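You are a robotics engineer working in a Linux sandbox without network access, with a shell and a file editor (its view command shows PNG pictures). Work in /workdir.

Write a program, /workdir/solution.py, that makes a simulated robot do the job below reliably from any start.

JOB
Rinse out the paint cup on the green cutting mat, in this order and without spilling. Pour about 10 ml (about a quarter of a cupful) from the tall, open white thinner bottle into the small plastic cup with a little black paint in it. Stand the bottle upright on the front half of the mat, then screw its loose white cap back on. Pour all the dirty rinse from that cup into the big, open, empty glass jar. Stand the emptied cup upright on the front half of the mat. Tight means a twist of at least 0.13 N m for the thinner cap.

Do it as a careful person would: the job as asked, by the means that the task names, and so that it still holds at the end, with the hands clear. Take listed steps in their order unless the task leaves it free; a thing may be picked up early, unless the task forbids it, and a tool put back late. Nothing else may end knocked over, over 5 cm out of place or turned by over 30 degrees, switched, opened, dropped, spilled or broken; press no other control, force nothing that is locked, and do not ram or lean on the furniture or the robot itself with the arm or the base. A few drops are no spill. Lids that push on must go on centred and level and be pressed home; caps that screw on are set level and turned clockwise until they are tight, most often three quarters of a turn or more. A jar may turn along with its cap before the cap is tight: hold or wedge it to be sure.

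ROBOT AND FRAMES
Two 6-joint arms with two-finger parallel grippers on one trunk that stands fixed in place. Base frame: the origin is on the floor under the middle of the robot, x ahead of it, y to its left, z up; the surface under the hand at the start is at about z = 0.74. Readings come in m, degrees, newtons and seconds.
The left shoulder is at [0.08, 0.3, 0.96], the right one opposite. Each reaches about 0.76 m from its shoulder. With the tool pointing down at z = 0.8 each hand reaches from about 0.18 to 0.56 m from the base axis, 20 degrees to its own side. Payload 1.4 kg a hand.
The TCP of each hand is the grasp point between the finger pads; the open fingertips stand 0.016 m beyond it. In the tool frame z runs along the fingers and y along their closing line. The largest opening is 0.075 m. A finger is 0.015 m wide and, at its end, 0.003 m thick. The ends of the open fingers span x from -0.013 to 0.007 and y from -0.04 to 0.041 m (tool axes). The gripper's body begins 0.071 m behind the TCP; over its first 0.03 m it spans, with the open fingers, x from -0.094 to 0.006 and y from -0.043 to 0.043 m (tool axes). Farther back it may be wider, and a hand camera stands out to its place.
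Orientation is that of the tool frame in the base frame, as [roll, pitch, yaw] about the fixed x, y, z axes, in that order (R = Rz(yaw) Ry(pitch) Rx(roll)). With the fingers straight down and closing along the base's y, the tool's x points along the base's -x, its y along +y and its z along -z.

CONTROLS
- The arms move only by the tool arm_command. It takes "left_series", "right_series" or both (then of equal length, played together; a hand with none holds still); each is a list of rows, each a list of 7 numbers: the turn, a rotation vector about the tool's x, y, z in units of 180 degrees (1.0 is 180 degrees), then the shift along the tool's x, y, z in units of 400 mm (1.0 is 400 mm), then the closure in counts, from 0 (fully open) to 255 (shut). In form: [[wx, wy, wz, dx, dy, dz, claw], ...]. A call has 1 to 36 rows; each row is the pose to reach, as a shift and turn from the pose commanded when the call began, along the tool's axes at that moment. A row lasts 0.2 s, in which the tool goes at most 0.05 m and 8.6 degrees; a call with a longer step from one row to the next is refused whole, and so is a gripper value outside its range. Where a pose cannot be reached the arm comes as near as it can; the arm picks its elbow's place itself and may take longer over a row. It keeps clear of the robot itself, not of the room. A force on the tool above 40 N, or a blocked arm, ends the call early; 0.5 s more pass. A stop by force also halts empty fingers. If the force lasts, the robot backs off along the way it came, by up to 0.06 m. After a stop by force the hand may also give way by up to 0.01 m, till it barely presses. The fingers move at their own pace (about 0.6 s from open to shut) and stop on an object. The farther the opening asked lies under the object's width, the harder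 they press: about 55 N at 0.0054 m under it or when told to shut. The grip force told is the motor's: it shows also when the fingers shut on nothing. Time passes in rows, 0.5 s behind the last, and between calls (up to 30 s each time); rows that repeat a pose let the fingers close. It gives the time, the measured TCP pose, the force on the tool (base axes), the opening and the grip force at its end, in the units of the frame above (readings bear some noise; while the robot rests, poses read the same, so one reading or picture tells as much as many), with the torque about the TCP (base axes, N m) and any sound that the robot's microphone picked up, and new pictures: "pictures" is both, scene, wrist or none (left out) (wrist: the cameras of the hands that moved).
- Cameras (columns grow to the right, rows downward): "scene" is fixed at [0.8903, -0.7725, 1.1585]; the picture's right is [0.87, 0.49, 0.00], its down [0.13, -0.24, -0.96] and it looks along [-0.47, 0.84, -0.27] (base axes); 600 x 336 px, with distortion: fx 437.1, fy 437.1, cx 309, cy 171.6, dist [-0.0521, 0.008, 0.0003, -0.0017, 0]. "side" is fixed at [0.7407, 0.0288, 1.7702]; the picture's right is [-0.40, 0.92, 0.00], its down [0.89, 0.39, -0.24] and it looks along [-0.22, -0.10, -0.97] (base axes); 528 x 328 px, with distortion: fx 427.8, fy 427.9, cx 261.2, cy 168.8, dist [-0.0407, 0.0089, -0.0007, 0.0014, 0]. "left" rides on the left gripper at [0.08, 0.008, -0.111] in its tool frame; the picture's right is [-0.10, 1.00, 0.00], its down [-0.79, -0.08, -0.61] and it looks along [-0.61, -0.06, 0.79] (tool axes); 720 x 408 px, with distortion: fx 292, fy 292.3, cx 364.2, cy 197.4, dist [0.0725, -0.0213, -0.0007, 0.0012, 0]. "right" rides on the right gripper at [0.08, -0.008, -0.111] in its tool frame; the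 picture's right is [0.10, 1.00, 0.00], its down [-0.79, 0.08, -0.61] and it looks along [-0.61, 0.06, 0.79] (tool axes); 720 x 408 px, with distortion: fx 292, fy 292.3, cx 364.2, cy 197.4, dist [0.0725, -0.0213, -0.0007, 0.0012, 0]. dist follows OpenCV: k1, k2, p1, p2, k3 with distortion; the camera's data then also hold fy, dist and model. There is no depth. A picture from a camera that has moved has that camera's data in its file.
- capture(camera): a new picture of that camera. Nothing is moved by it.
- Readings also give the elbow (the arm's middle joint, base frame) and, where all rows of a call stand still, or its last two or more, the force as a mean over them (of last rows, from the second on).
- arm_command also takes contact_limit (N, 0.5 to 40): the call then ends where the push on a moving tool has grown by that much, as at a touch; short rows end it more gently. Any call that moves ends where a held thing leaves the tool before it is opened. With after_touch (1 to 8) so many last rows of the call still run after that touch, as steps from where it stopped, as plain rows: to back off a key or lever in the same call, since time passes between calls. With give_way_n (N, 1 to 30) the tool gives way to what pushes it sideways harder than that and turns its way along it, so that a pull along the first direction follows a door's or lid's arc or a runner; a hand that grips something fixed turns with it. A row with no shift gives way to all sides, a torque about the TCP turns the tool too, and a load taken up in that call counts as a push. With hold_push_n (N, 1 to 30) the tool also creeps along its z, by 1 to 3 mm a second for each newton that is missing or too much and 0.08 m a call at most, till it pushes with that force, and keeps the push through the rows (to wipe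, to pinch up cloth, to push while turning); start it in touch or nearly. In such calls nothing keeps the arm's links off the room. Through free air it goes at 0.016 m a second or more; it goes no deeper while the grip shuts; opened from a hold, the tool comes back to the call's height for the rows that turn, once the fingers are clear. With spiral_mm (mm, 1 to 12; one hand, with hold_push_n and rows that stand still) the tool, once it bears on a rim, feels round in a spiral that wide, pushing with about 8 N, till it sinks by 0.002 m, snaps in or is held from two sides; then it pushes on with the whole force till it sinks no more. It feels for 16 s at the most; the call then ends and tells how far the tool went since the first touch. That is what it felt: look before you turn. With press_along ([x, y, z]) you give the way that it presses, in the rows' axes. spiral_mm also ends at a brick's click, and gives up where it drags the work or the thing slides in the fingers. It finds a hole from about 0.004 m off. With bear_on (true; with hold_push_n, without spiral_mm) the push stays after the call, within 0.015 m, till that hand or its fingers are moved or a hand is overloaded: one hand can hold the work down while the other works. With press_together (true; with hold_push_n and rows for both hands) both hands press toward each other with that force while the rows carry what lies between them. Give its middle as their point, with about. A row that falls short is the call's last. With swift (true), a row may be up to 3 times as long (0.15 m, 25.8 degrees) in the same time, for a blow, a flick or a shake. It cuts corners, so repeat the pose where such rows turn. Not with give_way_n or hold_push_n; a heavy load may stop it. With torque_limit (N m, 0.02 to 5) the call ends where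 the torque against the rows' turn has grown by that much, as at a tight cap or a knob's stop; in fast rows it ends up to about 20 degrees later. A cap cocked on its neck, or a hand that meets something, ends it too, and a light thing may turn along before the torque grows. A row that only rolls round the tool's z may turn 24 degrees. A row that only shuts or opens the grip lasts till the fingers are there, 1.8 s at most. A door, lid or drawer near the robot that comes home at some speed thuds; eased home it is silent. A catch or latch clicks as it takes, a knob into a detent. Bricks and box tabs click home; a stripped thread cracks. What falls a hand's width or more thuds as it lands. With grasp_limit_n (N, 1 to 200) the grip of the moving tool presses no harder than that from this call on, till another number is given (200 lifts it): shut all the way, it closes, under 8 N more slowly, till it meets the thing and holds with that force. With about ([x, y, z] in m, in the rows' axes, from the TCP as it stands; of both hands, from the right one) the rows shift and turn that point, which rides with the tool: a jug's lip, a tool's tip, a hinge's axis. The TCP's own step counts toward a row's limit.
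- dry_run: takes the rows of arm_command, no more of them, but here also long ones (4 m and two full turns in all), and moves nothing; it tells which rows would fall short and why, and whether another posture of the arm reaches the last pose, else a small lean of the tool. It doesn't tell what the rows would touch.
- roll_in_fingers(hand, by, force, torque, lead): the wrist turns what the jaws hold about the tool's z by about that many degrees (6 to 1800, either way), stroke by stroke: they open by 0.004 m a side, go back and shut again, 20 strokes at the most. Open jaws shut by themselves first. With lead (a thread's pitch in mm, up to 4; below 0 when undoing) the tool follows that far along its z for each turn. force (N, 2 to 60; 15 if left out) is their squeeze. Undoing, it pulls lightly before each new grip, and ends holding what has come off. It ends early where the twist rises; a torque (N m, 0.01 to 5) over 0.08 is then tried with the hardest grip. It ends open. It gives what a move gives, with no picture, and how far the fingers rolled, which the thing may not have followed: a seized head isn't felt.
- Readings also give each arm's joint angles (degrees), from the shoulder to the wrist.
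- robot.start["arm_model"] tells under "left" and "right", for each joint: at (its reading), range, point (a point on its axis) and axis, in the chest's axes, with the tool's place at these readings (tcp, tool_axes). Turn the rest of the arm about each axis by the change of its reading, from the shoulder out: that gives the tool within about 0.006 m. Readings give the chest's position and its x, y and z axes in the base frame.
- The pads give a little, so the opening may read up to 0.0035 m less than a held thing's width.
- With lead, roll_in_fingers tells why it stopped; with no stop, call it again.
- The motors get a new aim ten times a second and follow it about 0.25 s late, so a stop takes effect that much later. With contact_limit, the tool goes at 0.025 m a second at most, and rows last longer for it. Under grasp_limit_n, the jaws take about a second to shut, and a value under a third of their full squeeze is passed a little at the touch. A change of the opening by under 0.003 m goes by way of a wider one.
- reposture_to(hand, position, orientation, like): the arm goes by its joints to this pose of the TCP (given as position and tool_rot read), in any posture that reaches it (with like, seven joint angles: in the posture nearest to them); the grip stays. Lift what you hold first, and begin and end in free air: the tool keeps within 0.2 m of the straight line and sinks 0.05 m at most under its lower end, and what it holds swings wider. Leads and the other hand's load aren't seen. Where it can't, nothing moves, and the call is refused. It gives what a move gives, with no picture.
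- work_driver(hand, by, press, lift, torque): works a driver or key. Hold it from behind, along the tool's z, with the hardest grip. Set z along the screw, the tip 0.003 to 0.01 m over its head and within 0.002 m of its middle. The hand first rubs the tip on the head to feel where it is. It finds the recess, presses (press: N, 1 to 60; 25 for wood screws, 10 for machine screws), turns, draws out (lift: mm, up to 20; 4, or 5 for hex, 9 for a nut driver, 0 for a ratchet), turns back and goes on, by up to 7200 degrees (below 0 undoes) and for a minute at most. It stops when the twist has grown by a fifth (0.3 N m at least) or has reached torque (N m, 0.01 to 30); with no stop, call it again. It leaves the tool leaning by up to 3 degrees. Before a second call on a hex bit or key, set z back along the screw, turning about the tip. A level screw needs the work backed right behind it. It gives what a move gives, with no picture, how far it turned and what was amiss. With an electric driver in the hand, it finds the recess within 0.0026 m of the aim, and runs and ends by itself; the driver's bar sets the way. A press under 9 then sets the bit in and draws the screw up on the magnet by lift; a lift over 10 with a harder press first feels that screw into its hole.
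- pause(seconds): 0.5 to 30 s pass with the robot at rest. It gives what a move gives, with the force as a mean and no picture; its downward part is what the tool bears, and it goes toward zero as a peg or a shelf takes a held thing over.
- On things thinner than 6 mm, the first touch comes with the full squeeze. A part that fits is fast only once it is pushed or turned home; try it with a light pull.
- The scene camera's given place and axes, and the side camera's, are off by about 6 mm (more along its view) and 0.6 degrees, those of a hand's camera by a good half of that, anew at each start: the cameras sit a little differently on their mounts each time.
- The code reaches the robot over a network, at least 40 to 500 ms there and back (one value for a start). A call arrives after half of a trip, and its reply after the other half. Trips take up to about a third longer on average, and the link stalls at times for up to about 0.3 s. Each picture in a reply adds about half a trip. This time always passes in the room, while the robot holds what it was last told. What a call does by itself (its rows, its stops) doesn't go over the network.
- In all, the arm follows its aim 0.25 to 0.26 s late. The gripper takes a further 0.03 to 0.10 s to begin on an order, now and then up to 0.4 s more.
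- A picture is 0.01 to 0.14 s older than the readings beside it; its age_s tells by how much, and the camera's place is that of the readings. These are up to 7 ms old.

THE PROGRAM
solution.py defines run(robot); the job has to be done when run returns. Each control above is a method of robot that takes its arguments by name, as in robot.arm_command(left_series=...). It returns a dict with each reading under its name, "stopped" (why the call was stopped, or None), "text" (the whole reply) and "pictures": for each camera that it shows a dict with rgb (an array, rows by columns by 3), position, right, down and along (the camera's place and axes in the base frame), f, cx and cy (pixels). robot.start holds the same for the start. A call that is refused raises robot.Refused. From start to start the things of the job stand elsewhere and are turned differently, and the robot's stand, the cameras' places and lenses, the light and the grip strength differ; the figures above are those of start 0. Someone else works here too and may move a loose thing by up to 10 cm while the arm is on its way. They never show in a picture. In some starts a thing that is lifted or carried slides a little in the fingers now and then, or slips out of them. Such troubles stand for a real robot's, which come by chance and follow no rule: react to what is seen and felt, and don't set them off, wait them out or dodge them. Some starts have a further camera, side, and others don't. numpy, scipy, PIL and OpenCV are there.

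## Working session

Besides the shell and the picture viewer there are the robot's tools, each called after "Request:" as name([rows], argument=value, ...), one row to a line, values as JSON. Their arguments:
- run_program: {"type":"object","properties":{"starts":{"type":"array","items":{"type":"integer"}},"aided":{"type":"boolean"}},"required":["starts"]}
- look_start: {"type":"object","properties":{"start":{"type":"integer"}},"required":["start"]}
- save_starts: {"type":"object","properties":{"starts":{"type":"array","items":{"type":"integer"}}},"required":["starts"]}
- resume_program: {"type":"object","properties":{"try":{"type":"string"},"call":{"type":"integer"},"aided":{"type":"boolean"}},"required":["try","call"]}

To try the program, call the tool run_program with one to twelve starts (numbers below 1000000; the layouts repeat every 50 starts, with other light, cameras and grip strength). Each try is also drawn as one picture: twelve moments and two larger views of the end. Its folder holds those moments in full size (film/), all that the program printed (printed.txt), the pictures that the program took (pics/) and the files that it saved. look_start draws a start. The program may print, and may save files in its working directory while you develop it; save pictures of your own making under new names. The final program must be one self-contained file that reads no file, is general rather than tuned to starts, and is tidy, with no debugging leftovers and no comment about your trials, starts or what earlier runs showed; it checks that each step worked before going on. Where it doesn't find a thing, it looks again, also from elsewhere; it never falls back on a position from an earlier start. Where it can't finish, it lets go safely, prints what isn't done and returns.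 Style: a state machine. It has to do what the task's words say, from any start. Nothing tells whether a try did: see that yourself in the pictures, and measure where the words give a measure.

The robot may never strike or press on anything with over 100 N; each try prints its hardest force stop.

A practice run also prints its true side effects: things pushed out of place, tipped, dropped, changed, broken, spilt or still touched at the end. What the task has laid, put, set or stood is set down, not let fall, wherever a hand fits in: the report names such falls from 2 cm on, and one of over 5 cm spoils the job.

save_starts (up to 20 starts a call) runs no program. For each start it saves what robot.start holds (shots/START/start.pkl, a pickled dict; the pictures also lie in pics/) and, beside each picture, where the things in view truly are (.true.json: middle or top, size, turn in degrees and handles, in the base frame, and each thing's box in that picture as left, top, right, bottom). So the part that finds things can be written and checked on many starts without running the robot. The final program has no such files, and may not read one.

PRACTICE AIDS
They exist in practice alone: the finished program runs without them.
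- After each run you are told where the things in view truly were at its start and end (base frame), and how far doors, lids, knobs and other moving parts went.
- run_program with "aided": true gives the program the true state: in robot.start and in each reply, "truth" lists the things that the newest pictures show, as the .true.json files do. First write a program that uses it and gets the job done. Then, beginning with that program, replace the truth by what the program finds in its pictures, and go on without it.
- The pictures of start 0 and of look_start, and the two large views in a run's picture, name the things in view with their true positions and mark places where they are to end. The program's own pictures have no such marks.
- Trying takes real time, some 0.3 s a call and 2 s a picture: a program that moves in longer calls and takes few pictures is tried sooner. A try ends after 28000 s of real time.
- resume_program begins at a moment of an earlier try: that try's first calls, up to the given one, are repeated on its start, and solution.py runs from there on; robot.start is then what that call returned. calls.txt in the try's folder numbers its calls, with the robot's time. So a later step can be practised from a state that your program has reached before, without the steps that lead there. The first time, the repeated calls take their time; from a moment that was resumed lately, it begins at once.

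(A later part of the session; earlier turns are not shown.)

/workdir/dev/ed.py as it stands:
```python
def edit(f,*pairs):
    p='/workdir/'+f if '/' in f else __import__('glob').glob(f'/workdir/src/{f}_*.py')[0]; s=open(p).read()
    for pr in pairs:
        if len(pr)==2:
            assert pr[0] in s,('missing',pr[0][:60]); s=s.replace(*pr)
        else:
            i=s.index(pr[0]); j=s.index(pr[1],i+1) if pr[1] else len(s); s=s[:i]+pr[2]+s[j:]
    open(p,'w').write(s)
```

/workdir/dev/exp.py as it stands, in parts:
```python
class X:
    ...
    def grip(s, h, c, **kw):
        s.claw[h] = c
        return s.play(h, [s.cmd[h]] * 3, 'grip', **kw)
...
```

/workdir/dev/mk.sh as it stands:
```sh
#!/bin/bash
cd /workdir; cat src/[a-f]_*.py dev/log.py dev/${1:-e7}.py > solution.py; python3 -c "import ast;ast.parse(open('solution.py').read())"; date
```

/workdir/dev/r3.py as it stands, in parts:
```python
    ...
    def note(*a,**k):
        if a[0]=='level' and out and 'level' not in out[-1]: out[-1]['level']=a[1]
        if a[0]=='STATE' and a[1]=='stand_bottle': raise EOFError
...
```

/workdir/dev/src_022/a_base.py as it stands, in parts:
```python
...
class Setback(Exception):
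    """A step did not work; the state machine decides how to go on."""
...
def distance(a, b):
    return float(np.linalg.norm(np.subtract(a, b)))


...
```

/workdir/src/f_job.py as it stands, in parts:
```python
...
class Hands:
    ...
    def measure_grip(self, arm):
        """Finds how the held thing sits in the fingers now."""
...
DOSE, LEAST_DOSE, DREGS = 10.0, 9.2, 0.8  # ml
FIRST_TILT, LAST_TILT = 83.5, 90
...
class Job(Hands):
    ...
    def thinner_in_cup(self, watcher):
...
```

```bash
cd /workdir/dev; cat > r5.py <<'EOF'
import numpy as np
rng=np.random.default_rng(0)
def sim(policy):
    A=rng.uniform(0.33,0.6); on=rng.uniform(84.7,85.7); V=[0]; n=[0]
    def splash(t):
        n[0]+=1; d=t+rng.normal()*0.15-on
        for _ in range(5): V[0]+=(max(0,d-0.066*V[0])/A)**2/5
        return V[0]+rng.normal()*0.4
    policy(splash); return V[0],n[0]
def old(splash):
    t=83.5; a=0
    while a<9.2:
        g=splash(t)-a; a=max(0,a+g); g=max(g,0); w=np.clip(10-a,0,1.5); t+=(0.4 if a<1 else 0.25)*(w**.5-g**.5)+0.065*g
def new(A=0.5,k=0.1,k0=0.28,top=1.4,f=0.4,stop=9.3):
    def p(splash):
        o=83; a=0
        while a<stop:
            w=min(f*(10-a),top); g=splash(o+0.065*a+A*w**.5)-a; a+=g; o+=(k0 if a<1 else k)*(w-g)
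    return p
for name,p in [('old',old)]+[(str(k),new(**k)) for k in ({},dict(f=0.6),dict(f=0.5,k=0.13),dict(f=0.5,k=0.16),dict(f=0.5,k=0.07),dict(f=0.5,A=0.4),dict(f=0.5,top=1.8,k0=0.22),dict(f=0.4,top=1.8,k0=0.22,k=0.12),dict(f=0.4,top=1.8,k0=0.22,k=0.12,stop=9.5))]:
    r=np.array([sim(p) for _ in range(3000)]); print(name,np.percentile(r[:,0],[0.5,5,50,95,99.5]).round(1),np.percentile(r[:,1],[50,95,100]))
EOF
python3 r5.py
```

```text
old [ 8.6  9.  10.1 11.8 13.2] [12. 14. 16.]
{} [ 8.5  8.9  9.7 10.7 11.5] [13. 16. 19.]
{'f': 0.6} [ 8.6  9.   9.8 11.1 11.9] [13. 15. 17.]
{'f': 0.5, 'k': 0.13} [ 8.6  9.   9.8 11.  12.1] [13. 15. 18.]
{'f': 0.5, 'k': 0.16} [ 8.5  9.   9.8 11.  12.3] [13. 15. 17.]
{'f': 0.5, 'k': 0.07} [ 8.6  9.   9.7 10.8 11.7] [13. 16. 19.]
{'f': 0.5, 'A': 0.4} [ 8.6  9.   9.8 11.  12. ] [13. 16. 18.]
{'f': 0.5, 'top': 1.8, 'k0': 0.22} [ 8.6  9.   9.8 10.9 11.8] [12. 14. 16.]
{'f': 0.4, 'top': 1.8, 'k0': 0.22, 'k': 0.12} [ 8.6  8.9  9.6 10.7 11.7] [12. 15. 19.]
{'f': 0.4, 'top': 1.8, 'k0': 0.22, 'k': 0.12, 'stop': 9.5} [ 8.8  9.1  9.8 10.8 11.7] [13. 15. 20.]
```

```bash
cd /workdir/dev; cat > x.py <<'EOF'
from ed import edit
edit('f',
('DOSE, LEAST_DOSE, DREGS = 10.0, 9.2, 0.8  # ml','DOSE, LEAST_DOSE, LARGEST_SPLASH, DREGS = 10.0, 9.5, 1.6, 0.8  # ml'),
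('FIRST_TILT, LAST_TILT = 83.5, 90','FIRST_TILT, LAST_TILT = 83, 90'),
('self.paint, self.dosing_tilt = None, FIRST_TILT','self.paint, self.onset = None, FIRST_TILT'),
('        self.dosing_tilt = max(FIRST_TILT','        self.poured = True','''        self.onset = max(FIRST_TILT, self.onset - 0.5)
        amount = at_first = max(0, self.thinner_in_cup(watcher))
        while amount < LEAST_DOSE:
            self.measure_grip(arm)
            if distance(grip[:3, 2], arm.grip[:3, 2]) > np.radians(2.5):
                return self.watch_cup
            # The flow grows with the square of the tilt beyond its onset, which rises as the bottle empties.
            wanted = min(0.4 * (DOSE - amount), LARGEST_SPLASH)
            tilt = self.onset + 0.065 * amount + 0.5 * np.sqrt(wanted)
            if tilt > LAST_TILT:
                raise Setback("no thinner is seen running into the cup")
            note("splash", tilt, 0)
            self.splash(arm, tilt)
            gain = self.thinner_in_cup(watcher) - amount
            if gain < -2.5:
                raise Setback("the level in the cup is not clear")
            amount += gain
            self.onset += 0.1 * (wanted - gain) if amount > at_first + 1 else 0.3 * np.sqrt(wanted)
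'''),
('> LEAST_DOSE - 1\n','> LEAST_DOSE - 1.3\n'))
EOF
python3 x.py; cd ..; grep -H -E "SETBACK" runs/0*/log.txt | sed -E 's/.*runs.([0-9]+_start[0-9]+).log.txt:[0-9]+ c[0-9]+ SETBACK/\1/; s/runs.//' | cut -c1-130 | sort | uniq -c | grep -E "left the tool|slipped|no longer|close" | head -60
```

```text
      1 014_start1 the bottle is no longer where it stood
      1 014_start7 the bottle is no longer where it stood
      4 014_start8 the jar is no longer where it stood
     10 015_start1 the bottle is no longer where it stood
      5 017_start7 the bottle is no longer where it stood
     10 022_start120 the cup is no longer where it stood
      1 022_start204 the cup is no longer where it stood
      1 025_start309 the jar is no longer where it stood
      1 025_start312 the cup is no longer where it stood
```

```bash
cd /workdir; grep -l -E "left the tool|slipped" runs/*/{log,printed,calls}.txt 2>/dev/null; grep -h -B12 -A6 "left the tool" $(grep -l "left the tool" runs/*/{log,printed}.txt 2>/dev/null | head -2) | cut -c1-200 | head -70
```

```text
runs/009_start8/log.txt
runs/010_start2/log.txt
runs/010_start3/log.txt
runs/009_start8/printed.txt
runs/010_start2/printed.txt
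runs/010_start3/printed.txt
runs/011_start8/printed.txt
         ~~~~^^^^^^^^^^^^
  File "solution.py", line 1480, in main
    note('STATE', s); getattr(j, s)()
                      ~~~~~~~~~~~~~^^
  File "solution.py", line 1344, in pour_thinner
    self.travel(arm, pouring("bottle", "cup", place, pour, 0) @ inverse(arm.grip))
    ~~~~~~~~~~~^^^^^^^^^^^^^^^^^^^^^^^^^^^^^^^^^^^^^^^^^^^^^^^^^^^^^^^^^^^^^^^^^^^
  File "solution.py", line 1222, in travel
    self.body.play({arm: arm.timed(self.space(arm).route(goal), 0.5 if arm.held else 1.0)})
    ~~~~~~~~~~~~~~^^^^^^^^^^^^^^^^^^^^^^^^^^^^^^^^^^^^^^^^^^^^^^^^^^^^^^^^^^^^^^^^^^^^^^^^^
  File "solution.py", line 730, in play
    raise Setback(f"a move was stopped ({reply['stopped']})")
<run_path>.Setback: a move was stopped (stopped in row 10 (left hand): the held thing left the tool; the commanded pose is now the measured one)

--
    try: main(Spy(robot))
         ~~~~^^^^^^^^^^^^
  File "solution.py", line 1480, in main
    note('STATE', s); getattr(j, s)()
                      ~~~~~~~~~~~~~^^
  File "solution.py", line 1409, in screw_cap
    reply = body.follow(arm, [tool(turn, z - 0.001) for turn in range(a + 5, b + 1, 5)], 0.8, learn=0)
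  File "solution.py", line 739, in follow
    return self.play({arm: arm.timed(route, pace)}, **options)
           ~~~~~~~~~^^^^^^^^^^^^^^^^^^^^^^^^^^^^^^^^^^^^^^^^^^
  File "solution.py", line 730, in play
    raise Setback(f"a move was stopped ({reply['stopped']})")
<run_path>.Setback: a move was stopped (stopped in row 9 (right hand): the held thing left the tool; the commanded pose is now the measured one)
```

```bash
cd /workdir; ls runs/009_start8 runs/011_start8; grep -v "^ " runs/009_start8/log.txt | cut -c1-160 | tail -14; cut -c1-200 runs/011_start8/printed.txt | head -20; tail -5 runs/011_start8/calls.txt | cut -c1-200; ls -d runs/*_start8; grep -E "grip bottle|STATE" runs/017_start8/log.txt | cut -c1-110 | head -30
```

```text
runs/009_start8:
calls.txt
data.pkl
film
film.png
log.txt
pics
printed.txt
solution.py

runs/011_start8:
calls.txt
film
film.png
pics
printed.txt
solution.py
0 c0 STATE begin
1 c2 things bottle [586.7 -2.4] cap [540.1 -90.5] cup [468.3 125.8] spare cup [476.7 -4.8] jar [407.3 -123.1]
2 c2 STATE take_bottle
3 c5 confirm bottle True 0.70 [-0.56 0.21 0.64]
4 c7 confirm bottle False 0.52 [1.1 -0.3 0.5]
5 c8 settle [0.4 -0.2 3.0] [-0.43 -0.65 0.12]
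6 c9 settle [0.52 -0.12 0.63] [0.11 -0.01 -0.00]
7 c10 confirm bottle False 0.51 [1.6 -3.2 3.8]
8 c11 grasped bottle 58.70
9 c13 grip bottle 0.57 [-0.7 -0.9 -3.8 0.0 0.0 -0.1]
10 c13 STATE pour_thinner
11 c14 CRASH Traceback (most recent call last):
<run_path>.Setback: a move was stopped (stopped in row 10 (left hand): the held thing left the tool; the commanded pose is now the measured one)

0 29.4 None [0.595, -0.0018, 0.8734] 0.0587 34.8 [[0.583, 0.0, 0.853]]
2 31.0 None [0.6003, -0.0062, 0.9296] 0.0398 0.0 [[0.594, -0.006, 0.831]]
4 31.8 stopped in row 1 (left hand): the held thing left the tool; the commanded pose is now the measured one [0.6009, -0.0052, 0.9298] 0.0118 0.0 [[0.594, -0.006, 0.831]]
12 28.2 s arm_command
13 28.3 s capture
14 29.4 s arm_command
15 31.0 s arm_command
16 31.8 s arm_command
runs/004_start8
runs/005_start8
runs/007_start8
runs/008_start8
runs/009_start8
runs/011_start8
runs/013_start8
runs/014_start8
runs/019_start8grep: runs/017_start8/log.txt: No such file or directory
```

View /workdir/runs/009_start8/film.png

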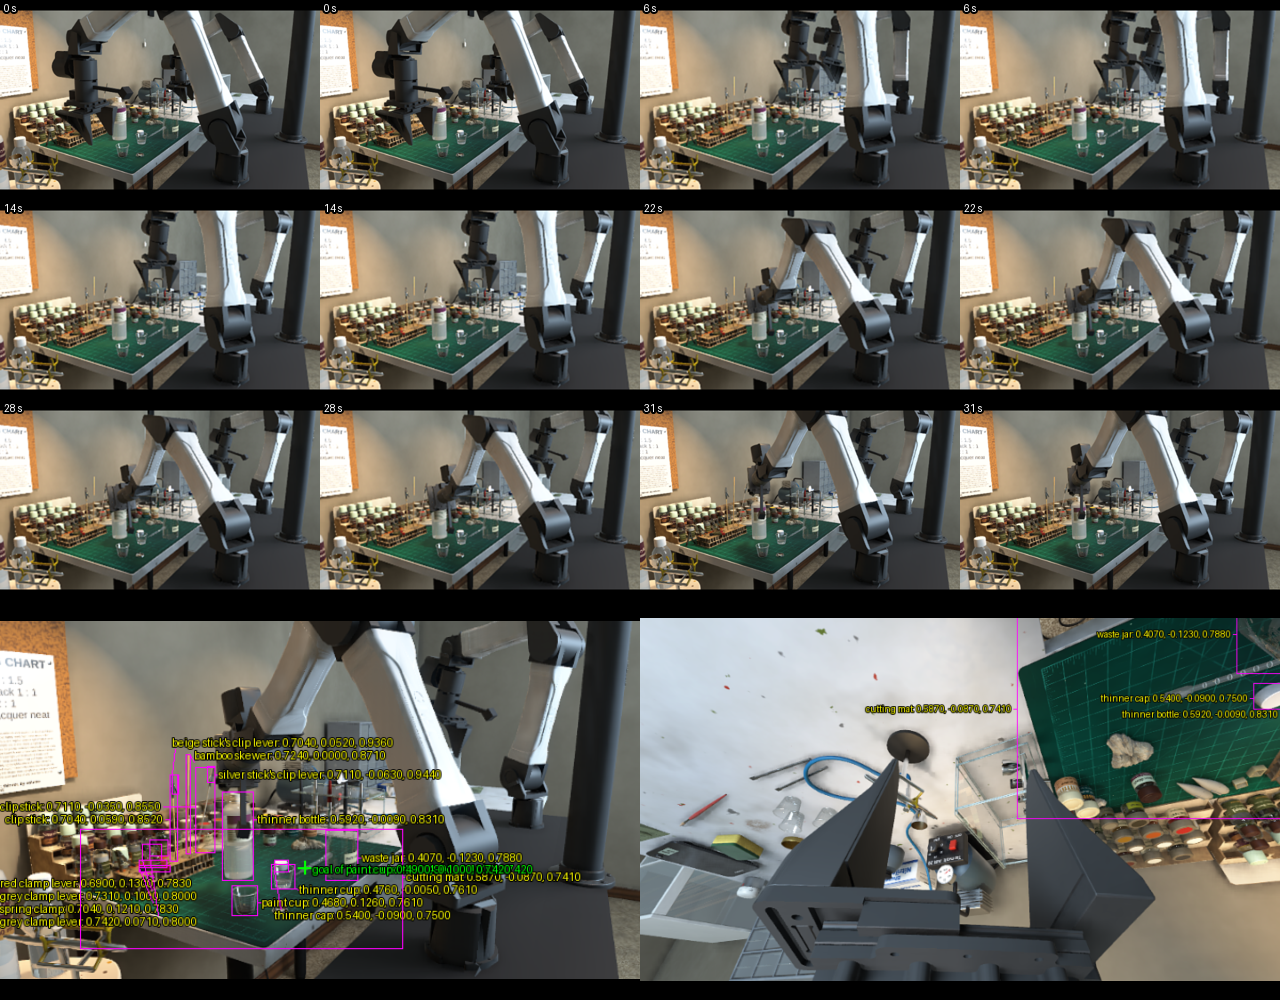

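```bash
cd /workdir/dev; ./mk.sh
```

```text
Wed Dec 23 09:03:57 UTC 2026
```

Request:
run_program(starts=[7,8,400,402,406,411,415,418,421,433])

```text
start 7: the program ran to its end; ended at 558 s after 324 calls; force stops 0; side effects: none; picture: runs/026_start7/film.png
truly, at the start (base frame, m): thinner bottle middle [0.702, -0.059, 0.831], turned 108.0 degrees; paint cup middle [0.57, 0.061, 0.761], turned 62.0 degrees; green cutting mat top [0.59, -0.15, 0.742], turned -90.0 degrees; waste jar middle [0.499, -0.17, 0.788], turned -38.0 degrees; spare airbrush middle [0.566, 0.402, 0.829], turned -68.0 degrees; spare airbrush holder middle [0.567, 0.388, 0.793], turned -90.0 degrees; pipette bulb middle [0.583, -0.252, 0.754], slid to -0.0 (shut 0.0, open 0.005); pipette middle [0.585, -0.193, 0.746], turned 88.0 degrees; spare airbrush middle [0.598, -0.468, 0.82], turned 162.0 degrees; bottle cap middle [0.672, 0.364, 0.868], turned -90.0 degrees; water bottle middle [0.672, 0.364, 0.807], turned -90.0 degrees; spare airbrush middle [0.645, -0.468, 0.82], turned 162.0 degrees; cotton wad middle [0.675, -0.306, 0.75]; airbrush cup lid middle [0.514, 0.048, 0.745], turned -90.0 degrees; thinner cap middle [0.64, -0.14, 0.75], turned -90.0 degrees; bottle cap middle [0.7, 0.415, 0.908], turned -82.0 degrees
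truly, at the end (base frame, m): thinner bottle middle [0.509, -0.047, 0.831], turned 93.0 degrees; paint cup middle [0.502, -0.253, 0.761], turned 131.0 degrees; green cutting mat top [0.59, -0.15, 0.742], turned -90.0 degrees; waste jar middle [0.499, -0.17, 0.788], turned -38.0 degrees; spare airbrush middle [0.566, 0.402, 0.829], turned -68.0 degrees; thinner cap middle [0.509, -0.047, 0.915], turned -79.0 degrees; spare airbrush holder middle [0.567, 0.388, 0.793], turned -90.0 degrees; spare airbrush middle [0.598, -0.468, 0.82], turned 162.0 degrees; bottle cap middle [0.672, 0.364, 0.868], turned -90.0 degrees; pipette middle [0.585, -0.193, 0.746], turned 88.0 degrees; spare airbrush middle [0.645, -0.468, 0.82], turned 162.0 degrees; bottle cap middle [0.7, 0.415, 0.908], turned -82.0 degrees
truly, parts that move: pipette bulb slides from 0 (shut) to 5 (open) mm: -0 at the start, -0 to -0 on the way, -0 at the end; beige stick's clip lever turns from 0 (shut) to 20 (open) degrees: -0 at the start, -0 to -0 on the way, -0 at the end; red clamp lever turns from 0 (shut) to 40 (open) degrees: -0 at the start, -0 to -0 on the way, -0 at the end; grey clamp lever turns from 0 (shut) to 40 (open) degrees: -0 at the start, -0 to -0 on the way, -0 at the end; silver stick's clip lever turns from 0 (shut) to 20 (open) degrees: -0 at the start, -0 to -0 on the way, -0 at the end; grey clamp lever turns from 0 (shut) to 40 (open) degrees: -0 at the start, -0 to -0 on the way, -0 at the end; grey clamp lever turns from 0 (shut) to 40 (open) degrees: -0 at the start, -0 to -0 on the way, -0 at the end; grey clamp lever turns from 0 (shut) to 40 (open) degrees: -0 at the start, -0 to -0 on the way, -0 at the end
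All steps are done.

start 8: the program ran to its end; ended at 496 s after 308 calls; force stops 0; side effects: none; picture: runs/026_start8/film.png
truly, at the start (base frame, m): thinner bottle middle [0.586, -0.002, 0.831], turned -54.0 degrees; paint cup middle [0.468, 0.126, 0.761], turned 71.0 degrees; green cutting mat top [0.49, -0.1, 0.742], turned -90.0 degrees; waste jar middle [0.407, -0.123, 0.788], turned -91.0 degrees; spare airbrush middle [0.498, -0.418, 0.82], turned 162.0 degrees; spare airbrush middle [0.466, 0.452, 0.829], turned -68.0 degrees; spare airbrush holder middle [0.467, 0.438, 0.793], turned -90.0 degrees; spare airbrush middle [0.545, -0.418, 0.82], turned 162.0 degrees; bottle cap middle [0.572, 0.414, 0.868], turned -90.0 degrees; pipette middle [0.485, -0.143, 0.746], turned 88.0 degrees; cotton wad middle [0.575, -0.256, 0.75]; water bottle middle [0.572, 0.414, 0.807], turned -90.0 degrees; spare airbrush middle [0.596, -0.418, 0.82], turned 162.0 degrees; airbrush cup lid middle [0.414, 0.098, 0.745], turned -90.0 degrees; paint cap middle [0.627, -0.361, 0.788], turned -142.0 degrees; bottle cap middle [0.6, 0.465, 0.908], turned -82.0 degrees
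truly, at the end (base frame, m): thinner bottle middle [0.422, -0.271, 0.831], turned -26.0 degrees; paint cup middle [0.401, -0.011, 0.761], turned 29.0 degrees; green cutting mat top [0.49, -0.1, 0.742], turned -90.0 degrees; waste jar middle [0.407, -0.123, 0.788], turned -91.0 degrees; thinner cap middle [0.422, -0.271, 0.915], turned 3.0 degrees; spare airbrush middle [0.466, 0.452, 0.829], turned -68.0 degrees; spare airbrush middle [0.498, -0.418, 0.82], turned 162.0 degrees; bottle cap middle [0.572, 0.414, 0.868], turned -90.0 degrees; spare airbrush middle [0.545, -0.418, 0.82], turned 162.0 degrees; spare airbrush holder middle [0.467, 0.438, 0.793], turned -90.0 degrees; bottle cap middle [0.6, 0.465, 0.908], turned -82.0 degrees; pipette middle [0.485, -0.143, 0.746], turned 88.0 degrees; water bottle middle [0.572, 0.414, 0.807], turned -90.0 degrees; spare airbrush middle [0.596, -0.418, 0.82], turned 162.0 degrees; airbrush cup lid middle [0.414, 0.098, 0.745], turned -90.0 degrees; airbrush middle [0.445, -0.608, 0.827], turned -76.0 degrees
truly, parts that move: pipette bulb slides from 0 (shut) to 5 (open) mm: -0 at the start, -0 to -0 on the way, -0 at the end; beige stick's clip lever turns from 0 (shut) to 20 (open) degrees: -0 at the start, -0 to -0 on the way, -0 at the end; red clamp lever turns from 0 (shut) to 40 (open) degrees: -0 at the start, -0 to -0 on the way, -0 at the end; grey clamp lever turns from 0 (shut) to 40 (open) degrees: -0 at the start, -0 to -0 on the way, -0 at the end; grey clamp lever turns from 0 (shut) to 40 (open) degrees: -0 at the start, -0 to -0 on the way, -0 at the end; silver stick's clip lever turns from 0 (shut) to 20 (open) degrees: -0 at the start, -0 to -0 on the way, -0 at the end; grey clamp lever turns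 from 0 (shut) to 40 (open) degrees: -0 at the start, -0 to -0 on the way, -0 at the end; grey clamp lever turns from 0 (shut) to 40 (open) degrees: -0 at the start, -0 to -0 on the way, -0 at the end
take_bottle: stopped in row 2 (left hand): the held thing left the tool; the commanded pose is now the measured one
All steps are done.

start 400: the program ran to its end; ended at 822 s after 384 calls; force stops 0; side effects: none; picture: runs/026_start400/film.png
truly, at the start (base frame, m): thinner bottle middle [0.692, -0.011, 0.831], turned 61.0 degrees; paint cup middle [0.568, 0.123, 0.761], turned -71.0 degrees; green cutting mat top [0.59, -0.1, 0.742], turned -90.0 degrees; waste jar middle [0.512, -0.113, 0.788], turned 138.0 degrees; spare airbrush middle [0.566, 0.452, 0.829], turned -68.0 degrees; spare airbrush holder middle [0.567, 0.438, 0.793], turned -90.0 degrees; spare airbrush middle [0.598, -0.418, 0.82], turned 162.0 degrees; pipette middle [0.585, -0.143, 0.746], turned 88.0 degrees; airbrush cup lid middle [0.514, 0.098, 0.745], turned -90.0 degrees; spare airbrush middle [0.645, -0.418, 0.82], turned 162.0 degrees; bottle cap middle [0.672, 0.414, 0.868], turned -90.0 degrees; water bottle middle [0.672, 0.414, 0.807], turned -90.0 degrees; cotton wad middle [0.675, -0.256, 0.75]; spare airbrush middle [0.696, -0.418, 0.82], turned 162.0 degrees; airbrush holder middle [0.523, -0.596, 0.791], turned -90.0 degrees; bottle cap middle [0.7, 0.465, 0.908], turned -82.0 degrees
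truly, at the end (base frame, m): thinner bottle middle [0.524, -0.295, 0.831], turned 27.0 degrees; paint cup middle [0.501, -0.007, 0.761], turned -108.0 degrees; green cutting mat top [0.59, -0.1, 0.742], turned -90.0 degrees; waste jar middle [0.512, -0.113, 0.788], turned 138.0 degrees; thinner cap middle [0.524, -0.295, 0.915], turned -80.0 degrees; spare airbrush middle [0.566, 0.452, 0.829], turned -68.0 degrees; spare airbrush middle [0.598, -0.418, 0.82], turned 162.0 degrees; spare airbrush holder middle [0.567, 0.438, 0.793], turned -90.0 degrees; bottle cap middle [0.672, 0.414, 0.868], turned -90.0 degrees; spare airbrush middle [0.645, -0.418, 0.82], turned 162.0 degrees; airbrush cup lid middle [0.514, 0.098, 0.745], turned -90.0 degrees; airbrush middle [0.545, -0.608, 0.827], turned -76.0 degrees; pipette middle [0.585, -0.143, 0.746], turned 88.0 degrees; bottle cap middle [0.7, 0.465, 0.908], turned -82.0 degrees
truly, parts that move: beige stick's clip lever turns from 0 (shut) to 20 (open) degrees: -0 at the start, -0 to -0 on the way, -0 at the end; pipette bulb slides from 0 (shut) to 5 (open) mm: -0 at the start, -0 to -0 on the way, -0 at the end; airbrush trigger slides from 0 (shut) to 4 (open) mm: -0 at the start, -0 to -0 on the way, -0 at the end; red clamp lever turns from 0 (shut) to 40 (open) degrees: -0 at the start, -0 to -0 on the way, -0 at the end; grey clamp lever turns from 0 (shut) to 40 (open) degrees: -0 at the start, -0 to -0 on the way, -0 at the end; grey clamp lever turns from 0 (shut) to 40 (open) degrees: -0 at the start, -0 to -0 on the way, -0 at the end; silver stick's clip lever turns from 0 (shut) to 20 (open) degrees: -0 at the start, -0 to -0 on the way, -0 at the end; grey clamp lever turns from 0 (shut) to 40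 (open) degrees: -0 at the start, -0 to -0 on the way, -0 at the end
pour_thinner: the level in the cup is not clear
All steps are done.

start 402: the program ran to its end; ended at 592 s after 287 calls; force stops 0; side effects: none; picture: runs/026_start402/film.png
truly, at the start (base frame, m): thinner bottle middle [0.647, -0.013, 0.831], turned 124.0 degrees; paint cup middle [0.521, 0.072, 0.761], turned -110.0 degrees; green cutting mat top [0.54, -0.1, 0.742], turned -90.0 degrees; waste jar middle [0.44, -0.138, 0.788], turned -179.0 degrees; spare airbrush middle [0.516, 0.452, 0.829], turned -68.0 degrees; spare airbrush middle [0.548, -0.418, 0.82], turned 162.0 degrees; spare airbrush holder middle [0.517, 0.438, 0.793], turned -90.0 degrees; pipette middle [0.535, -0.143, 0.746], turned 88.0 degrees; spare airbrush middle [0.595, -0.418, 0.82], turned 162.0 degrees; bottle cap middle [0.622, 0.414, 0.868], turned -90.0 degrees; airbrush cup lid middle [0.464, 0.098, 0.745], turned -90.0 degrees; water bottle middle [0.622, 0.414, 0.807], turned -90.0 degrees; cotton wad middle [0.625, -0.256, 0.75]; spare airbrush middle [0.646, -0.418, 0.82], turned 162.0 degrees; paint cap middle [0.677, -0.361, 0.788], turned -142.0 degrees; bottle cap middle [0.65, 0.465, 0.908], turned -82.0 degrees
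truly, at the end (base frame, m): thinner bottle middle [0.47, -0.285, 0.831], turned 159.0 degrees; paint cup middle [0.449, -0.053, 0.761], turned -125.0 degrees; green cutting mat top [0.54, -0.1, 0.742], turned -90.0 degrees; waste jar middle [0.44, -0.138, 0.788], turned -179.0 degrees; thinner cap middle [0.47, -0.285, 0.915], turned 0.0 degrees; spare airbrush middle [0.516, 0.452, 0.829], turned -68.0 degrees; spare airbrush middle [0.548, -0.418, 0.82], turned 162.0 degrees; spare airbrush holder middle [0.517, 0.438, 0.793], turned -90.0 degrees; bottle cap middle [0.622, 0.414, 0.868], turned -90.0 degrees; spare airbrush middle [0.595, -0.418, 0.82], turned 162.0 degrees; bottle cap middle [0.65, 0.465, 0.908], turned -82.0 degrees; pipette middle [0.535, -0.143, 0.746], turned 88.0 degrees; airbrush cup lid middle [0.464, 0.098, 0.745], turned -90.0 degrees; airbrush middle [0.495, -0.608, 0.827], turned -76.0 degrees; water bottle middle [0.622, 0.414, 0.807], turned -90.0 degrees; spare airbrush middle [0.646, -0.418, 0.82], turned 162.0 degrees
truly, parts that move: beige stick's clip lever turns from 0 (shut) to 20 (open) degrees: -0 at the start, -0 to -0 on the way, -0 at the end; pipette bulb slides from 0 (shut) to 5 (open) mm: -0 at the start, -0 to -0 on the way, -0 at the end; red clamp lever turns from 0 (shut) to 40 (open) degrees: -0 at the start, -0 to -0 on the way, -0 at the end; grey clamp lever turns from 0 (shut) to 40 (open) degrees: -0 at the start, -0 to -0 on the way, -0 at the end; grey clamp lever turns from 0 (shut) to 40 (open) degrees: -0 at the start, -0 to -0 on the way, -0 at the end; grey clamp lever turns from 0 (shut) to 40 (open) degrees: -0 at the start, -0 to -0 on the way, -0 at the end; silver stick's clip lever turns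 from 0 (shut) to 20 (open) degrees: -0 at the start, -0 to -0 on the way, -0 at the end; grey clamp lever turns from 0 (shut) to 40 (open) degrees: -0 at the start, -0 to -0 on the way, -0 at the end
All steps are done.

start 406: the program ran to its end; ended at 489 s after 286 calls; force stops 0; side effects: none; picture: runs/026_start406/film.png
truly, at the start (base frame, m): thinner bottle middle [0.644, -0.006, 0.831], turned -24.0 degrees; paint cup middle [0.521, 0.072, 0.761], turned -110.0 degrees; green cutting mat top [0.54, -0.1, 0.742], turned -90.0 degrees; waste jar middle [0.468, -0.131, 0.788], turned 164.0 degrees; spare airbrush middle [0.516, 0.452, 0.829], turned -68.0 degrees; spare airbrush middle [0.548, -0.418, 0.82], turned 162.0 degrees; spare airbrush holder middle [0.517, 0.438, 0.793], turned -90.0 degrees; pipette middle [0.535, -0.143, 0.746], turned 88.0 degrees; spare airbrush middle [0.595, -0.418, 0.82], turned 162.0 degrees; bottle cap middle [0.622, 0.414, 0.868], turned -90.0 degrees; airbrush cup lid middle [0.464, 0.098, 0.745], turned -90.0 degrees; water bottle middle [0.622, 0.414, 0.807], turned -90.0 degrees; cotton wad middle [0.625, -0.256, 0.75]; spare airbrush middle [0.646, -0.418, 0.82], turned 162.0 degrees; bottle cap middle [0.65, 0.465, 0.908], turned -82.0 degrees; paint cap middle [0.677, -0.361, 0.788], turned -142.0 degrees
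truly, at the end (base frame, m): thinner bottle middle [0.456, -0.239, 0.831], turned 13.0 degrees; paint cup middle [0.45, -0.04, 0.761], turned -89.0 degrees; green cutting mat top [0.54, -0.1, 0.742], turned -90.0 degrees; waste jar middle [0.468, -0.131, 0.788], turned 164.0 degrees; thinner cap middle [0.456, -0.239, 0.915], turned 11.0 degrees; spare airbrush middle [0.516, 0.452, 0.829], turned -68.0 degrees; spare airbrush middle [0.548, -0.418, 0.82], turned 162.0 degrees; spare airbrush holder middle [0.517, 0.438, 0.793], turned -90.0 degrees; bottle cap middle [0.622, 0.414, 0.868], turned -90.0 degrees; spare airbrush middle [0.595, -0.418, 0.82], turned 162.0 degrees; bottle cap middle [0.65, 0.465, 0.908], turned -82.0 degrees; pipette middle [0.535, -0.143, 0.746], turned 88.0 degrees; airbrush cup lid middle [0.464, 0.098, 0.745], turned -90.0 degrees; airbrush middle [0.495, -0.608, 0.827], turned -76.0 degrees; water bottle middle [0.622, 0.414, 0.807], turned -90.0 degrees; spare airbrush middle [0.646, -0.418, 0.82], turned 162.0 degrees
truly, parts that move: pipette bulb slides from 0 (shut) to 5 (open) mm: -0 at the start, -0 to -0 on the way, -0 at the end; beige stick's clip lever turns from 0 (shut) to 20 (open) degrees: -0 at the start, -0 to -0 on the way, -0 at the end; red clamp lever turns from 0 (shut) to 40 (open) degrees: -0 at the start, -0 to -0 on the way, -0 at the end; grey clamp lever turns from 0 (shut) to 40 (open) degrees: -0 at the start, -0 to -0 on the way, -0 at the end; grey clamp lever turns from 0 (shut) to 40 (open) degrees: -0 at the start, -0 to -0 on the way, -0 at the end; grey clamp lever turns from 0 (shut) to 40 (open) degrees: -0 at the start, -0 to -0 on the way, -0 at the end; silver stick's clip lever turns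 from 0 (shut) to 20 (open) degrees: -0 at the start, -0 to -0 on the way, -0 at the end; grey clamp lever turns from 0 (shut) to 40 (open) degrees: -0 at the start, -0 to -0 on the way, -0 at the end
All steps are done.

start 411: the program ran to its end; ended at 583 s after 358 calls; force stops 0; side effects: none; picture: runs/026_start411/film.png
truly, at the start (base frame, m): thinner bottle middle [0.687, 0.001, 0.831], turned 155.0 degrees; paint cup middle [0.571, 0.072, 0.761], turned -110.0 degrees; green cutting mat top [0.59, -0.1, 0.742], turned -90.0 degrees; waste jar middle [0.511, -0.12, 0.788], turned -81.0 degrees; spare airbrush middle [0.566, 0.452, 0.829], turned -68.0 degrees; spare airbrush holder middle [0.567, 0.438, 0.793], turned -90.0 degrees; spare airbrush middle [0.598, -0.418, 0.82], turned 162.0 degrees; pipette bulb middle [0.583, -0.202, 0.754], slid to -0.0 (shut 0.0, open 0.005); pipette middle [0.585, -0.143, 0.746], turned 88.0 degrees; airbrush cup lid middle [0.514, 0.098, 0.745], turned -90.0 degrees; spare airbrush middle [0.645, -0.418, 0.82], turned 162.0 degrees; bottle cap middle [0.672, 0.414, 0.868], turned -90.0 degrees; cotton wad middle [0.675, -0.256, 0.75]; water bottle middle [0.672, 0.414, 0.807], turned -90.0 degrees; spare airbrush middle [0.696, -0.418, 0.82], turned 162.0 degrees; airbrush holder middle [0.523, -0.596, 0.791], turned -90.0 degrees
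truly, at the end (base frame, m): thinner bottle middle [0.504, -0.031, 0.831], turned 143.0 degrees; paint cup middle [0.499, -0.207, 0.761], turned -56.0 degrees; green cutting mat top [0.59, -0.1, 0.742], turned -90.0 degrees; waste jar middle [0.511, -0.12, 0.788], turned -81.0 degrees; thinner cap middle [0.504, -0.031, 0.915], turned -83.0 degrees; spare airbrush middle [0.566, 0.452, 0.829], turned -68.0 degrees; spare airbrush middle [0.598, -0.418, 0.82], turned 162.0 degrees; spare airbrush holder middle [0.567, 0.438, 0.793], turned -90.0 degrees; bottle cap middle [0.672, 0.414, 0.868], turned -90.0 degrees; spare airbrush middle [0.645, -0.418, 0.82], turned 162.0 degrees; airbrush cup lid middle [0.514, 0.098, 0.745], turned -90.0 degrees; pipette middle [0.585, -0.143, 0.746], turned 88.0 degrees; airbrush middle [0.545, -0.608, 0.827], turned -76.0 degrees; bottle cap middle [0.7, 0.465, 0.908], turned -82.0 degrees
truly, parts that move: pipette bulb slides from 0 (shut) to 5 (open) mm: -0 at the start, -0 to -0 on the way, -0 at the end; beige stick's clip lever turns from 0 (shut) to 20 (open) degrees: -0 at the start, -0 to -0 on the way, -0 at the end; red clamp lever turns from 0 (shut) to 40 (open) degrees: -0 at the start, -0 to -0 on the way, -0 at the end; grey clamp lever turns from 0 (shut) to 40 (open) degrees: -0 at the start, -0 to -0 on the way, -0 at the end; silver stick's clip lever turns from 0 (shut) to 20 (open) degrees: -0 at the start, -0 to -0 on the way, -0 at the end; grey clamp lever turns from 0 (shut) to 40 (open) degrees: -0 at the start, -0 to -0 on the way, -0 at the end; grey clamp lever turns from 0 (shut) to 40 (open) degrees: -0 at the start, -0 to -0 on the way, -0 at the end; grey clamp lever turns from 0 (shut) to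 40 (open) degrees: -0 at the start, -0 to -0 on the way, -0 at the end
All steps are done.

start 415: the program ran to its end; ended at 554 s after 286 calls; force stops 0; side effects: none; picture: runs/026_start415/film.png
truly, at the start (base frame, m): thinner bottle middle [0.625, 0.049, 0.831], turned -142.0 degrees; paint cup middle [0.528, 0.141, 0.761], turned 3.0 degrees; green cutting mat top [0.54, -0.05, 0.742], turned -90.0 degrees; waste jar middle [0.458, -0.118, 0.788], turned -96.0 degrees; spare airbrush middle [0.548, -0.368, 0.82], turned 162.0 degrees; airbrush cup lid middle [0.464, 0.148, 0.745], turned -90.0 degrees; spare airbrush middle [0.595, -0.368, 0.82], turned 162.0 degrees; pipette bulb middle [0.533, -0.152, 0.754], slid to -0.0 (shut 0.0, open 0.005); spare airbrush middle [0.516, 0.502, 0.829], turned -68.0 degrees; spare airbrush holder middle [0.517, 0.488, 0.793], turned -90.0 degrees; spare airbrush middle [0.646, -0.368, 0.82], turned 162.0 degrees; pipette middle [0.535, -0.093, 0.746], turned 88.0 degrees; airbrush trigger middle [0.499, -0.557, 0.846], slid to -0.0 (shut 0.0, open 0.004); bottle cap middle [0.622, 0.464, 0.868], turned -90.0 degrees; airbrush middle [0.495, -0.558, 0.827], turned -76.0 degrees; cotton wad middle [0.625, -0.206, 0.75]
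truly, at the end (base frame, m): thinner bottle middle [0.455, -0.233, 0.831], turned -91.0 degrees; paint cup middle [0.452, -0.006, 0.761], turned -39.0 degrees; green cutting mat top [0.54, -0.05, 0.742], turned -90.0 degrees; waste jar middle [0.458, -0.118, 0.788], turned -96.0 degrees; thinner cap middle [0.455, -0.233, 0.915], turned 18.0 degrees; spare airbrush middle [0.548, -0.368, 0.82], turned 162.0 degrees; spare airbrush middle [0.516, 0.502, 0.829], turned -68.0 degrees; airbrush cup lid middle [0.464, 0.148, 0.745], turned -90.0 degrees; spare airbrush middle [0.595, -0.368, 0.82], turned 162.0 degrees; airbrush middle [0.495, -0.558, 0.827], turned -76.0 degrees; bottle cap middle [0.622, 0.464, 0.868], turned -90.0 degrees; spare airbrush holder middle [0.517, 0.488, 0.793], turned -90.0 degrees; airbrush holder middle [0.473, -0.546, 0.791], turned -90.0 degrees; spare airbrush middle [0.646, -0.368, 0.82], turned 162.0 degrees; bottle cap middle [0.65, 0.515, 0.908], turned -82.0 degrees; pipette middle [0.535, -0.093, 0.746], turned 88.0 degrees
truly, parts that move: pipette bulb slides from 0 (shut) to 5 (open) mm: -0 at the start, -0 to -0 on the way, -0 at the end; airbrush trigger slides from 0 (shut) to 4 (open) mm: -0 at the start, -0 to -0 on the way, -0 at the end; beige stick's clip lever turns from 0 (shut) to 20 (open) degrees: -0 at the start, -0 to -0 on the way, -0 at the end; red clamp lever turns from 0 (shut) to 40 (open) degrees: -0 at the start, -0 to -0 on the way, -0 at the end; grey clamp lever turns from 0 (shut) to 40 (open) degrees: -0 at the start, -0 to -0 on the way, -0 at the end; grey clamp lever turns from 0 (shut) to 40 (open) degrees: -0 at the start, -0 to -0 on the way, -0 at the end; grey clamp lever turns from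 0 (shut) to 40 (open) degrees: -0 at the start, -0 to -0 on the way, -0 at the end; silver stick's clip lever turns from 0 (shut) to 20 (open) degrees: -0 at the start, -0 to -0 on the way, -0 at the end
All steps are done.

start 418: the program ran to its end; ended at 556 s after 311 calls; force stops 0; side effects: none; picture: runs/026_start418/film.png
truly, at the start (base frame, m): thinner bottle middle [0.628, -0.029, 0.831], turned -5.0 degrees; paint cup middle [0.521, 0.072, 0.761], turned -110.0 degrees; green cutting mat top [0.54, -0.1, 0.742], turned -90.0 degrees; waste jar middle [0.466, -0.132, 0.788], turned 2.0 degrees; spare airbrush middle [0.548, -0.418, 0.82], turned 162.0 degrees; spare airbrush middle [0.516, 0.452, 0.829], turned -68.0 degrees; spare airbrush holder middle [0.517, 0.438, 0.793], turned -90.0 degrees; pipette middle [0.535, -0.143, 0.746], turned 88.0 degrees; spare airbrush middle [0.595, -0.418, 0.82], turned 162.0 degrees; bottle cap middle [0.622, 0.414, 0.868], turned -90.0 degrees; airbrush cup lid middle [0.464, 0.098, 0.745], turned -90.0 degrees; water bottle middle [0.622, 0.414, 0.807], turned -90.0 degrees; cotton wad middle [0.625, -0.256, 0.75]; spare airbrush middle [0.646, -0.418, 0.82], turned 162.0 degrees; paint cap middle [0.677, -0.361, 0.788], turned -142.0 degrees; bottle cap middle [0.65, 0.465, 0.908], turned -82.0 degrees
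truly, at the end (base frame, m): thinner bottle middle [0.454, -0.241, 0.831], turned 56.0 degrees; paint cup middle [0.45, -0.055, 0.761], turned -114.0 degrees; green cutting mat top [0.54, -0.1, 0.742], turned -90.0 degrees; waste jar middle [0.466, -0.132, 0.788], turned 2.0 degrees; thinner cap middle [0.454, -0.241, 0.915], turned 16.0 degrees; spare airbrush middle [0.516, 0.452, 0.829], turned -68.0 degrees; spare airbrush middle [0.548, -0.418, 0.82], turned 162.0 degrees; spare airbrush holder middle [0.517, 0.438, 0.793], turned -90.0 degrees; bottle cap middle [0.622, 0.414, 0.868], turned -90.0 degrees; spare airbrush middle [0.595, -0.418, 0.82], turned 162.0 degrees; pipette middle [0.535, -0.143, 0.746], turned 88.0 degrees; bottle cap middle [0.65, 0.465, 0.908], turned -82.0 degrees; airbrush cup lid middle [0.464, 0.098, 0.745], turned -90.0 degrees; airbrush middle [0.495, -0.608, 0.827], turned -76.0 degrees; spare airbrush middle [0.646, -0.418, 0.82], turned 162.0 degrees; water bottle middle [0.622, 0.414, 0.807], turned -90.0 degrees
truly, parts that move: beige stick's clip lever turns from 0 (shut) to 20 (open) degrees: -0 at the start, -0 to -0 on the way, -0 at the end; pipette bulb slides from 0 (shut) to 5 (open) mm: -0 at the start, -0 to -0 on the way, -0 at the end; red clamp lever turns from 0 (shut) to 40 (open) degrees: -0 at the start, -0 to -0 on the way, -0 at the end; grey clamp lever turns from 0 (shut) to 40 (open) degrees: -0 at the start, -0 to -0 on the way, -0 at the end; silver stick's clip lever turns from 0 (shut) to 20 (open) degrees: -0 at the start, -0 to -0 on the way, -0 at the end; grey clamp lever turns from 0 (shut) to 40 (open) degrees: -0 at the start, -0 to -0 on the way, -0 at the end; grey clamp lever turns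 from 0 (shut) to 40 (open) degrees: -0 at the start, -0 to -0 on the way, -0 at the end; grey clamp lever turns from 0 (shut) to 40 (open) degrees: -0 at the start, -0 to -0 on the way, -0 at the end
All steps are done.

start 421: the program ran to its end; ended at 363 s after 193 calls; force stops 0; side effects: none; picture: runs/026_start421/film.png
truly, at the start (base frame, m): thinner bottle middle [0.593, -0.017, 0.831], turned -134.0 degrees; paint cup middle [0.472, 0.148, 0.761], turned 79.0 degrees; green cutting mat top [0.49, -0.1, 0.742], turned -90.0 degrees; waste jar middle [0.395, -0.145, 0.788], turned 109.0 degrees; spare airbrush middle [0.498, -0.418, 0.82], turned 162.0 degrees; spare airbrush middle [0.466, 0.452, 0.829], turned -68.0 degrees; spare airbrush holder middle [0.467, 0.438, 0.793], turned -90.0 degrees; spare airbrush middle [0.545, -0.418, 0.82], turned 162.0 degrees; bottle cap middle [0.572, 0.414, 0.868], turned -90.0 degrees; pipette middle [0.485, -0.143, 0.746], turned 88.0 degrees; water bottle middle [0.572, 0.414, 0.807], turned -90.0 degrees; cotton wad middle [0.575, -0.256, 0.75]; spare airbrush middle [0.596, -0.418, 0.82], turned 162.0 degrees; airbrush cup lid middle [0.414, 0.098, 0.745], turned -90.0 degrees; paint cap middle [0.627, -0.361, 0.788], turned -142.0 degrees; bottle cap middle [0.6, 0.465, 0.908], turned -82.0 degrees
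truly, at the end (base frame, m): thinner bottle middle [0.526, 0.096, 0.831], turned -169.0 degrees; paint cup middle [0.472, 0.148, 0.761], turned 79.0 degrees; green cutting mat top [0.49, -0.1, 0.742], turned -90.0 degrees; waste jar middle [0.395, -0.145, 0.788], turned 109.0 degrees; spare airbrush middle [0.466, 0.452, 0.829], turned -68.0 degrees; spare airbrush middle [0.498, -0.418, 0.82], turned 162.0 degrees; bottle cap middle [0.572, 0.414, 0.868], turned -90.0 degrees; spare airbrush middle [0.545, -0.418, 0.82], turned 162.0 degrees; spare airbrush holder middle [0.467, 0.438, 0.793], turned -90.0 degrees; pipette bulb middle [0.483, -0.202, 0.754], slid to -0.0 (shut 0.0, open 0.005); bottle cap middle [0.6, 0.465, 0.908], turned -82.0 degrees; pipette middle [0.485, -0.143, 0.746], turned 88.0 degrees; spare airbrush middle [0.596, -0.418, 0.82], turned 162.0 degrees; water bottle middle [0.572, 0.414, 0.807], turned -90.0 degrees; airbrush middle [0.445, -0.608, 0.827], turned -76.0 degrees; airbrush cup lid middle [0.414, 0.098, 0.745], turned -90.0 degrees
truly, parts that move: pipette bulb slides from 0 (shut) to 5 (open) mm: -0 at the start, -0 to -0 on the way, -0 at the end; beige stick's clip lever turns from 0 (shut) to 20 (open) degrees: -0 at the start, -0 to -0 on the way, -0 at the end; red clamp lever turns from 0 (shut) to 40 (open) degrees: -0 at the start, -0 to -0 on the way, -0 at the end; grey clamp lever turns from 0 (shut) to 40 (open) degrees: -0 at the start, -0 to -0 on the way, -0 at the end; grey clamp lever turns from 0 (shut) to 40 (open) degrees: -0 at the start, -0 to -0 on the way, -0 at the end; silver stick's clip lever turns from 0 (shut) to 20 (open) degrees: -0 at the start, -0 to -0 on the way, -0 at the end; grey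 clamp lever turns from 0 (shut) to 40 (open) degrees: -0 at the start, -0 to -0 on the way, -0 at the end; grey clamp lever turns from 0 (shut) to 40 (open) degrees: -0 at the start, -0 to -0 on the way, -0 at the end
aim_bottle: the right arm cannot reach so far
right_bottle: the right arm cannot reach so far
recover: the right arm cannot reach so far
recover: the right arm cannot reach so far
recover: the right arm cannot reach so far
recover: the right arm cannot reach so far
recover: the right arm cannot reach so far
recover: the right arm cannot reach so far
recover: the right arm cannot reach so far
recover: the right arm cannot reach so far
recover: the right arm cannot reach so far
recover: the right arm cannot reach so far
Not done: pouring the thinner, standing the bottle, screwing the cap on, emptying the cup, standing the cup

start 433: the program ran to its end; ended at 507 s after 279 calls; force stops 0; side effects: none; picture: runs/026_start433/film.png
truly, at the start (base frame, m): thinner bottle middle [0.649, -0.014, 0.831], turned 18.0 degrees; paint cup middle [0.523, 0.141, 0.761], turned 52.0 degrees; green cutting mat top [0.54, -0.1, 0.742], turned -90.0 degrees; waste jar middle [0.447, -0.165, 0.788], turned -172.0 degrees; spare airbrush middle [0.548, -0.418, 0.82], turned 162.0 degrees; spare airbrush middle [0.516, 0.452, 0.829], turned -68.0 degrees; spare airbrush holder middle [0.517, 0.438, 0.793], turned -90.0 degrees; pipette middle [0.535, -0.143, 0.746], turned 88.0 degrees; spare airbrush middle [0.595, -0.418, 0.82], turned 162.0 degrees; bottle cap middle [0.622, 0.414, 0.868], turned -90.0 degrees; airbrush cup lid middle [0.464, 0.098, 0.745], turned -90.0 degrees; water bottle middle [0.622, 0.414, 0.807], turned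 -90.0 degrees; cotton wad middle [0.625, -0.256, 0.75]; spare airbrush middle [0.646, -0.418, 0.82], turned 162.0 degrees; paint cap middle [0.677, -0.361, 0.788], turned -142.0 degrees; bottle cap middle [0.65, 0.465, 0.908], turned -82.0 degrees
truly, at the end (base frame, m): thinner bottle middle [0.455, 0.016, 0.831], turned -7.0 degrees; paint cup middle [0.573, 0.066, 0.761], turned -1.0 degrees; green cutting mat top [0.54, -0.1, 0.742], turned -90.0 degrees; waste jar middle [0.447, -0.165, 0.788], turned -171.0 degrees; spare airbrush middle [0.516, 0.452, 0.829], turned -68.0 degrees; thinner cap middle [0.455, 0.016, 0.915], turned 21.0 degrees; spare airbrush middle [0.548, -0.418, 0.82], turned 162.0 degrees; spare airbrush holder middle [0.517, 0.438, 0.793], turned -90.0 degrees; bottle cap middle [0.622, 0.414, 0.868], turned -90.0 degrees; spare airbrush middle [0.595, -0.418, 0.82], turned 162.0 degrees; pipette bulb middle [0.533, -0.202, 0.754], slid to -0.0 (shut 0.0, open 0.005); airbrush cup lid middle [0.464, 0.098, 0.745], turned -90.0 degrees; pipette middle [0.535, -0.143, 0.746], turned 88.0 degrees; bottle cap middle [0.65, 0.465, 0.908], turned -82.0 degrees; airbrush middle [0.495, -0.608, 0.827], turned -76.0 degrees; water bottle middle [0.622, 0.414, 0.807], turned -90.0 degrees
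truly, parts that move: beige stick's clip lever turns from 0 (shut) to 20 (open) degrees: -0 at the start, -0 to -0 on the way, -0 at the end; red clamp lever turns from 0 (shut) to 40 (open) degrees: -0 at the start, -0 to -0 on the way, -0 at the end; grey clamp lever turns from 0 (shut) to 40 (open) degrees: -0 at the start, -0 to -0 on the way, -0 at the end; grey clamp lever turns from 0 (shut) to 40 (open) degrees: -0 at the start, -0 to -0 on the way, -0 at the end; pipette bulb slides from 0 (shut) to 5 (open) mm: -0 at the start, -0 to -0 on the way, -0 at the end; silver stick's clip lever turns from 0 (shut) to 20 (open) degrees: -0 at the start, -0 to -0 on the way, -0 at the end; grey clamp lever turns from 0 (shut) to 40 (open) degrees: -0 at the start, -0 to -0 on the way, -0 at the end; grey clamp lever turns from 0 (shut) to 40 (open) degrees: -0 at the start, -0 to -0 on the way, -0 at the end
All steps are done.
```

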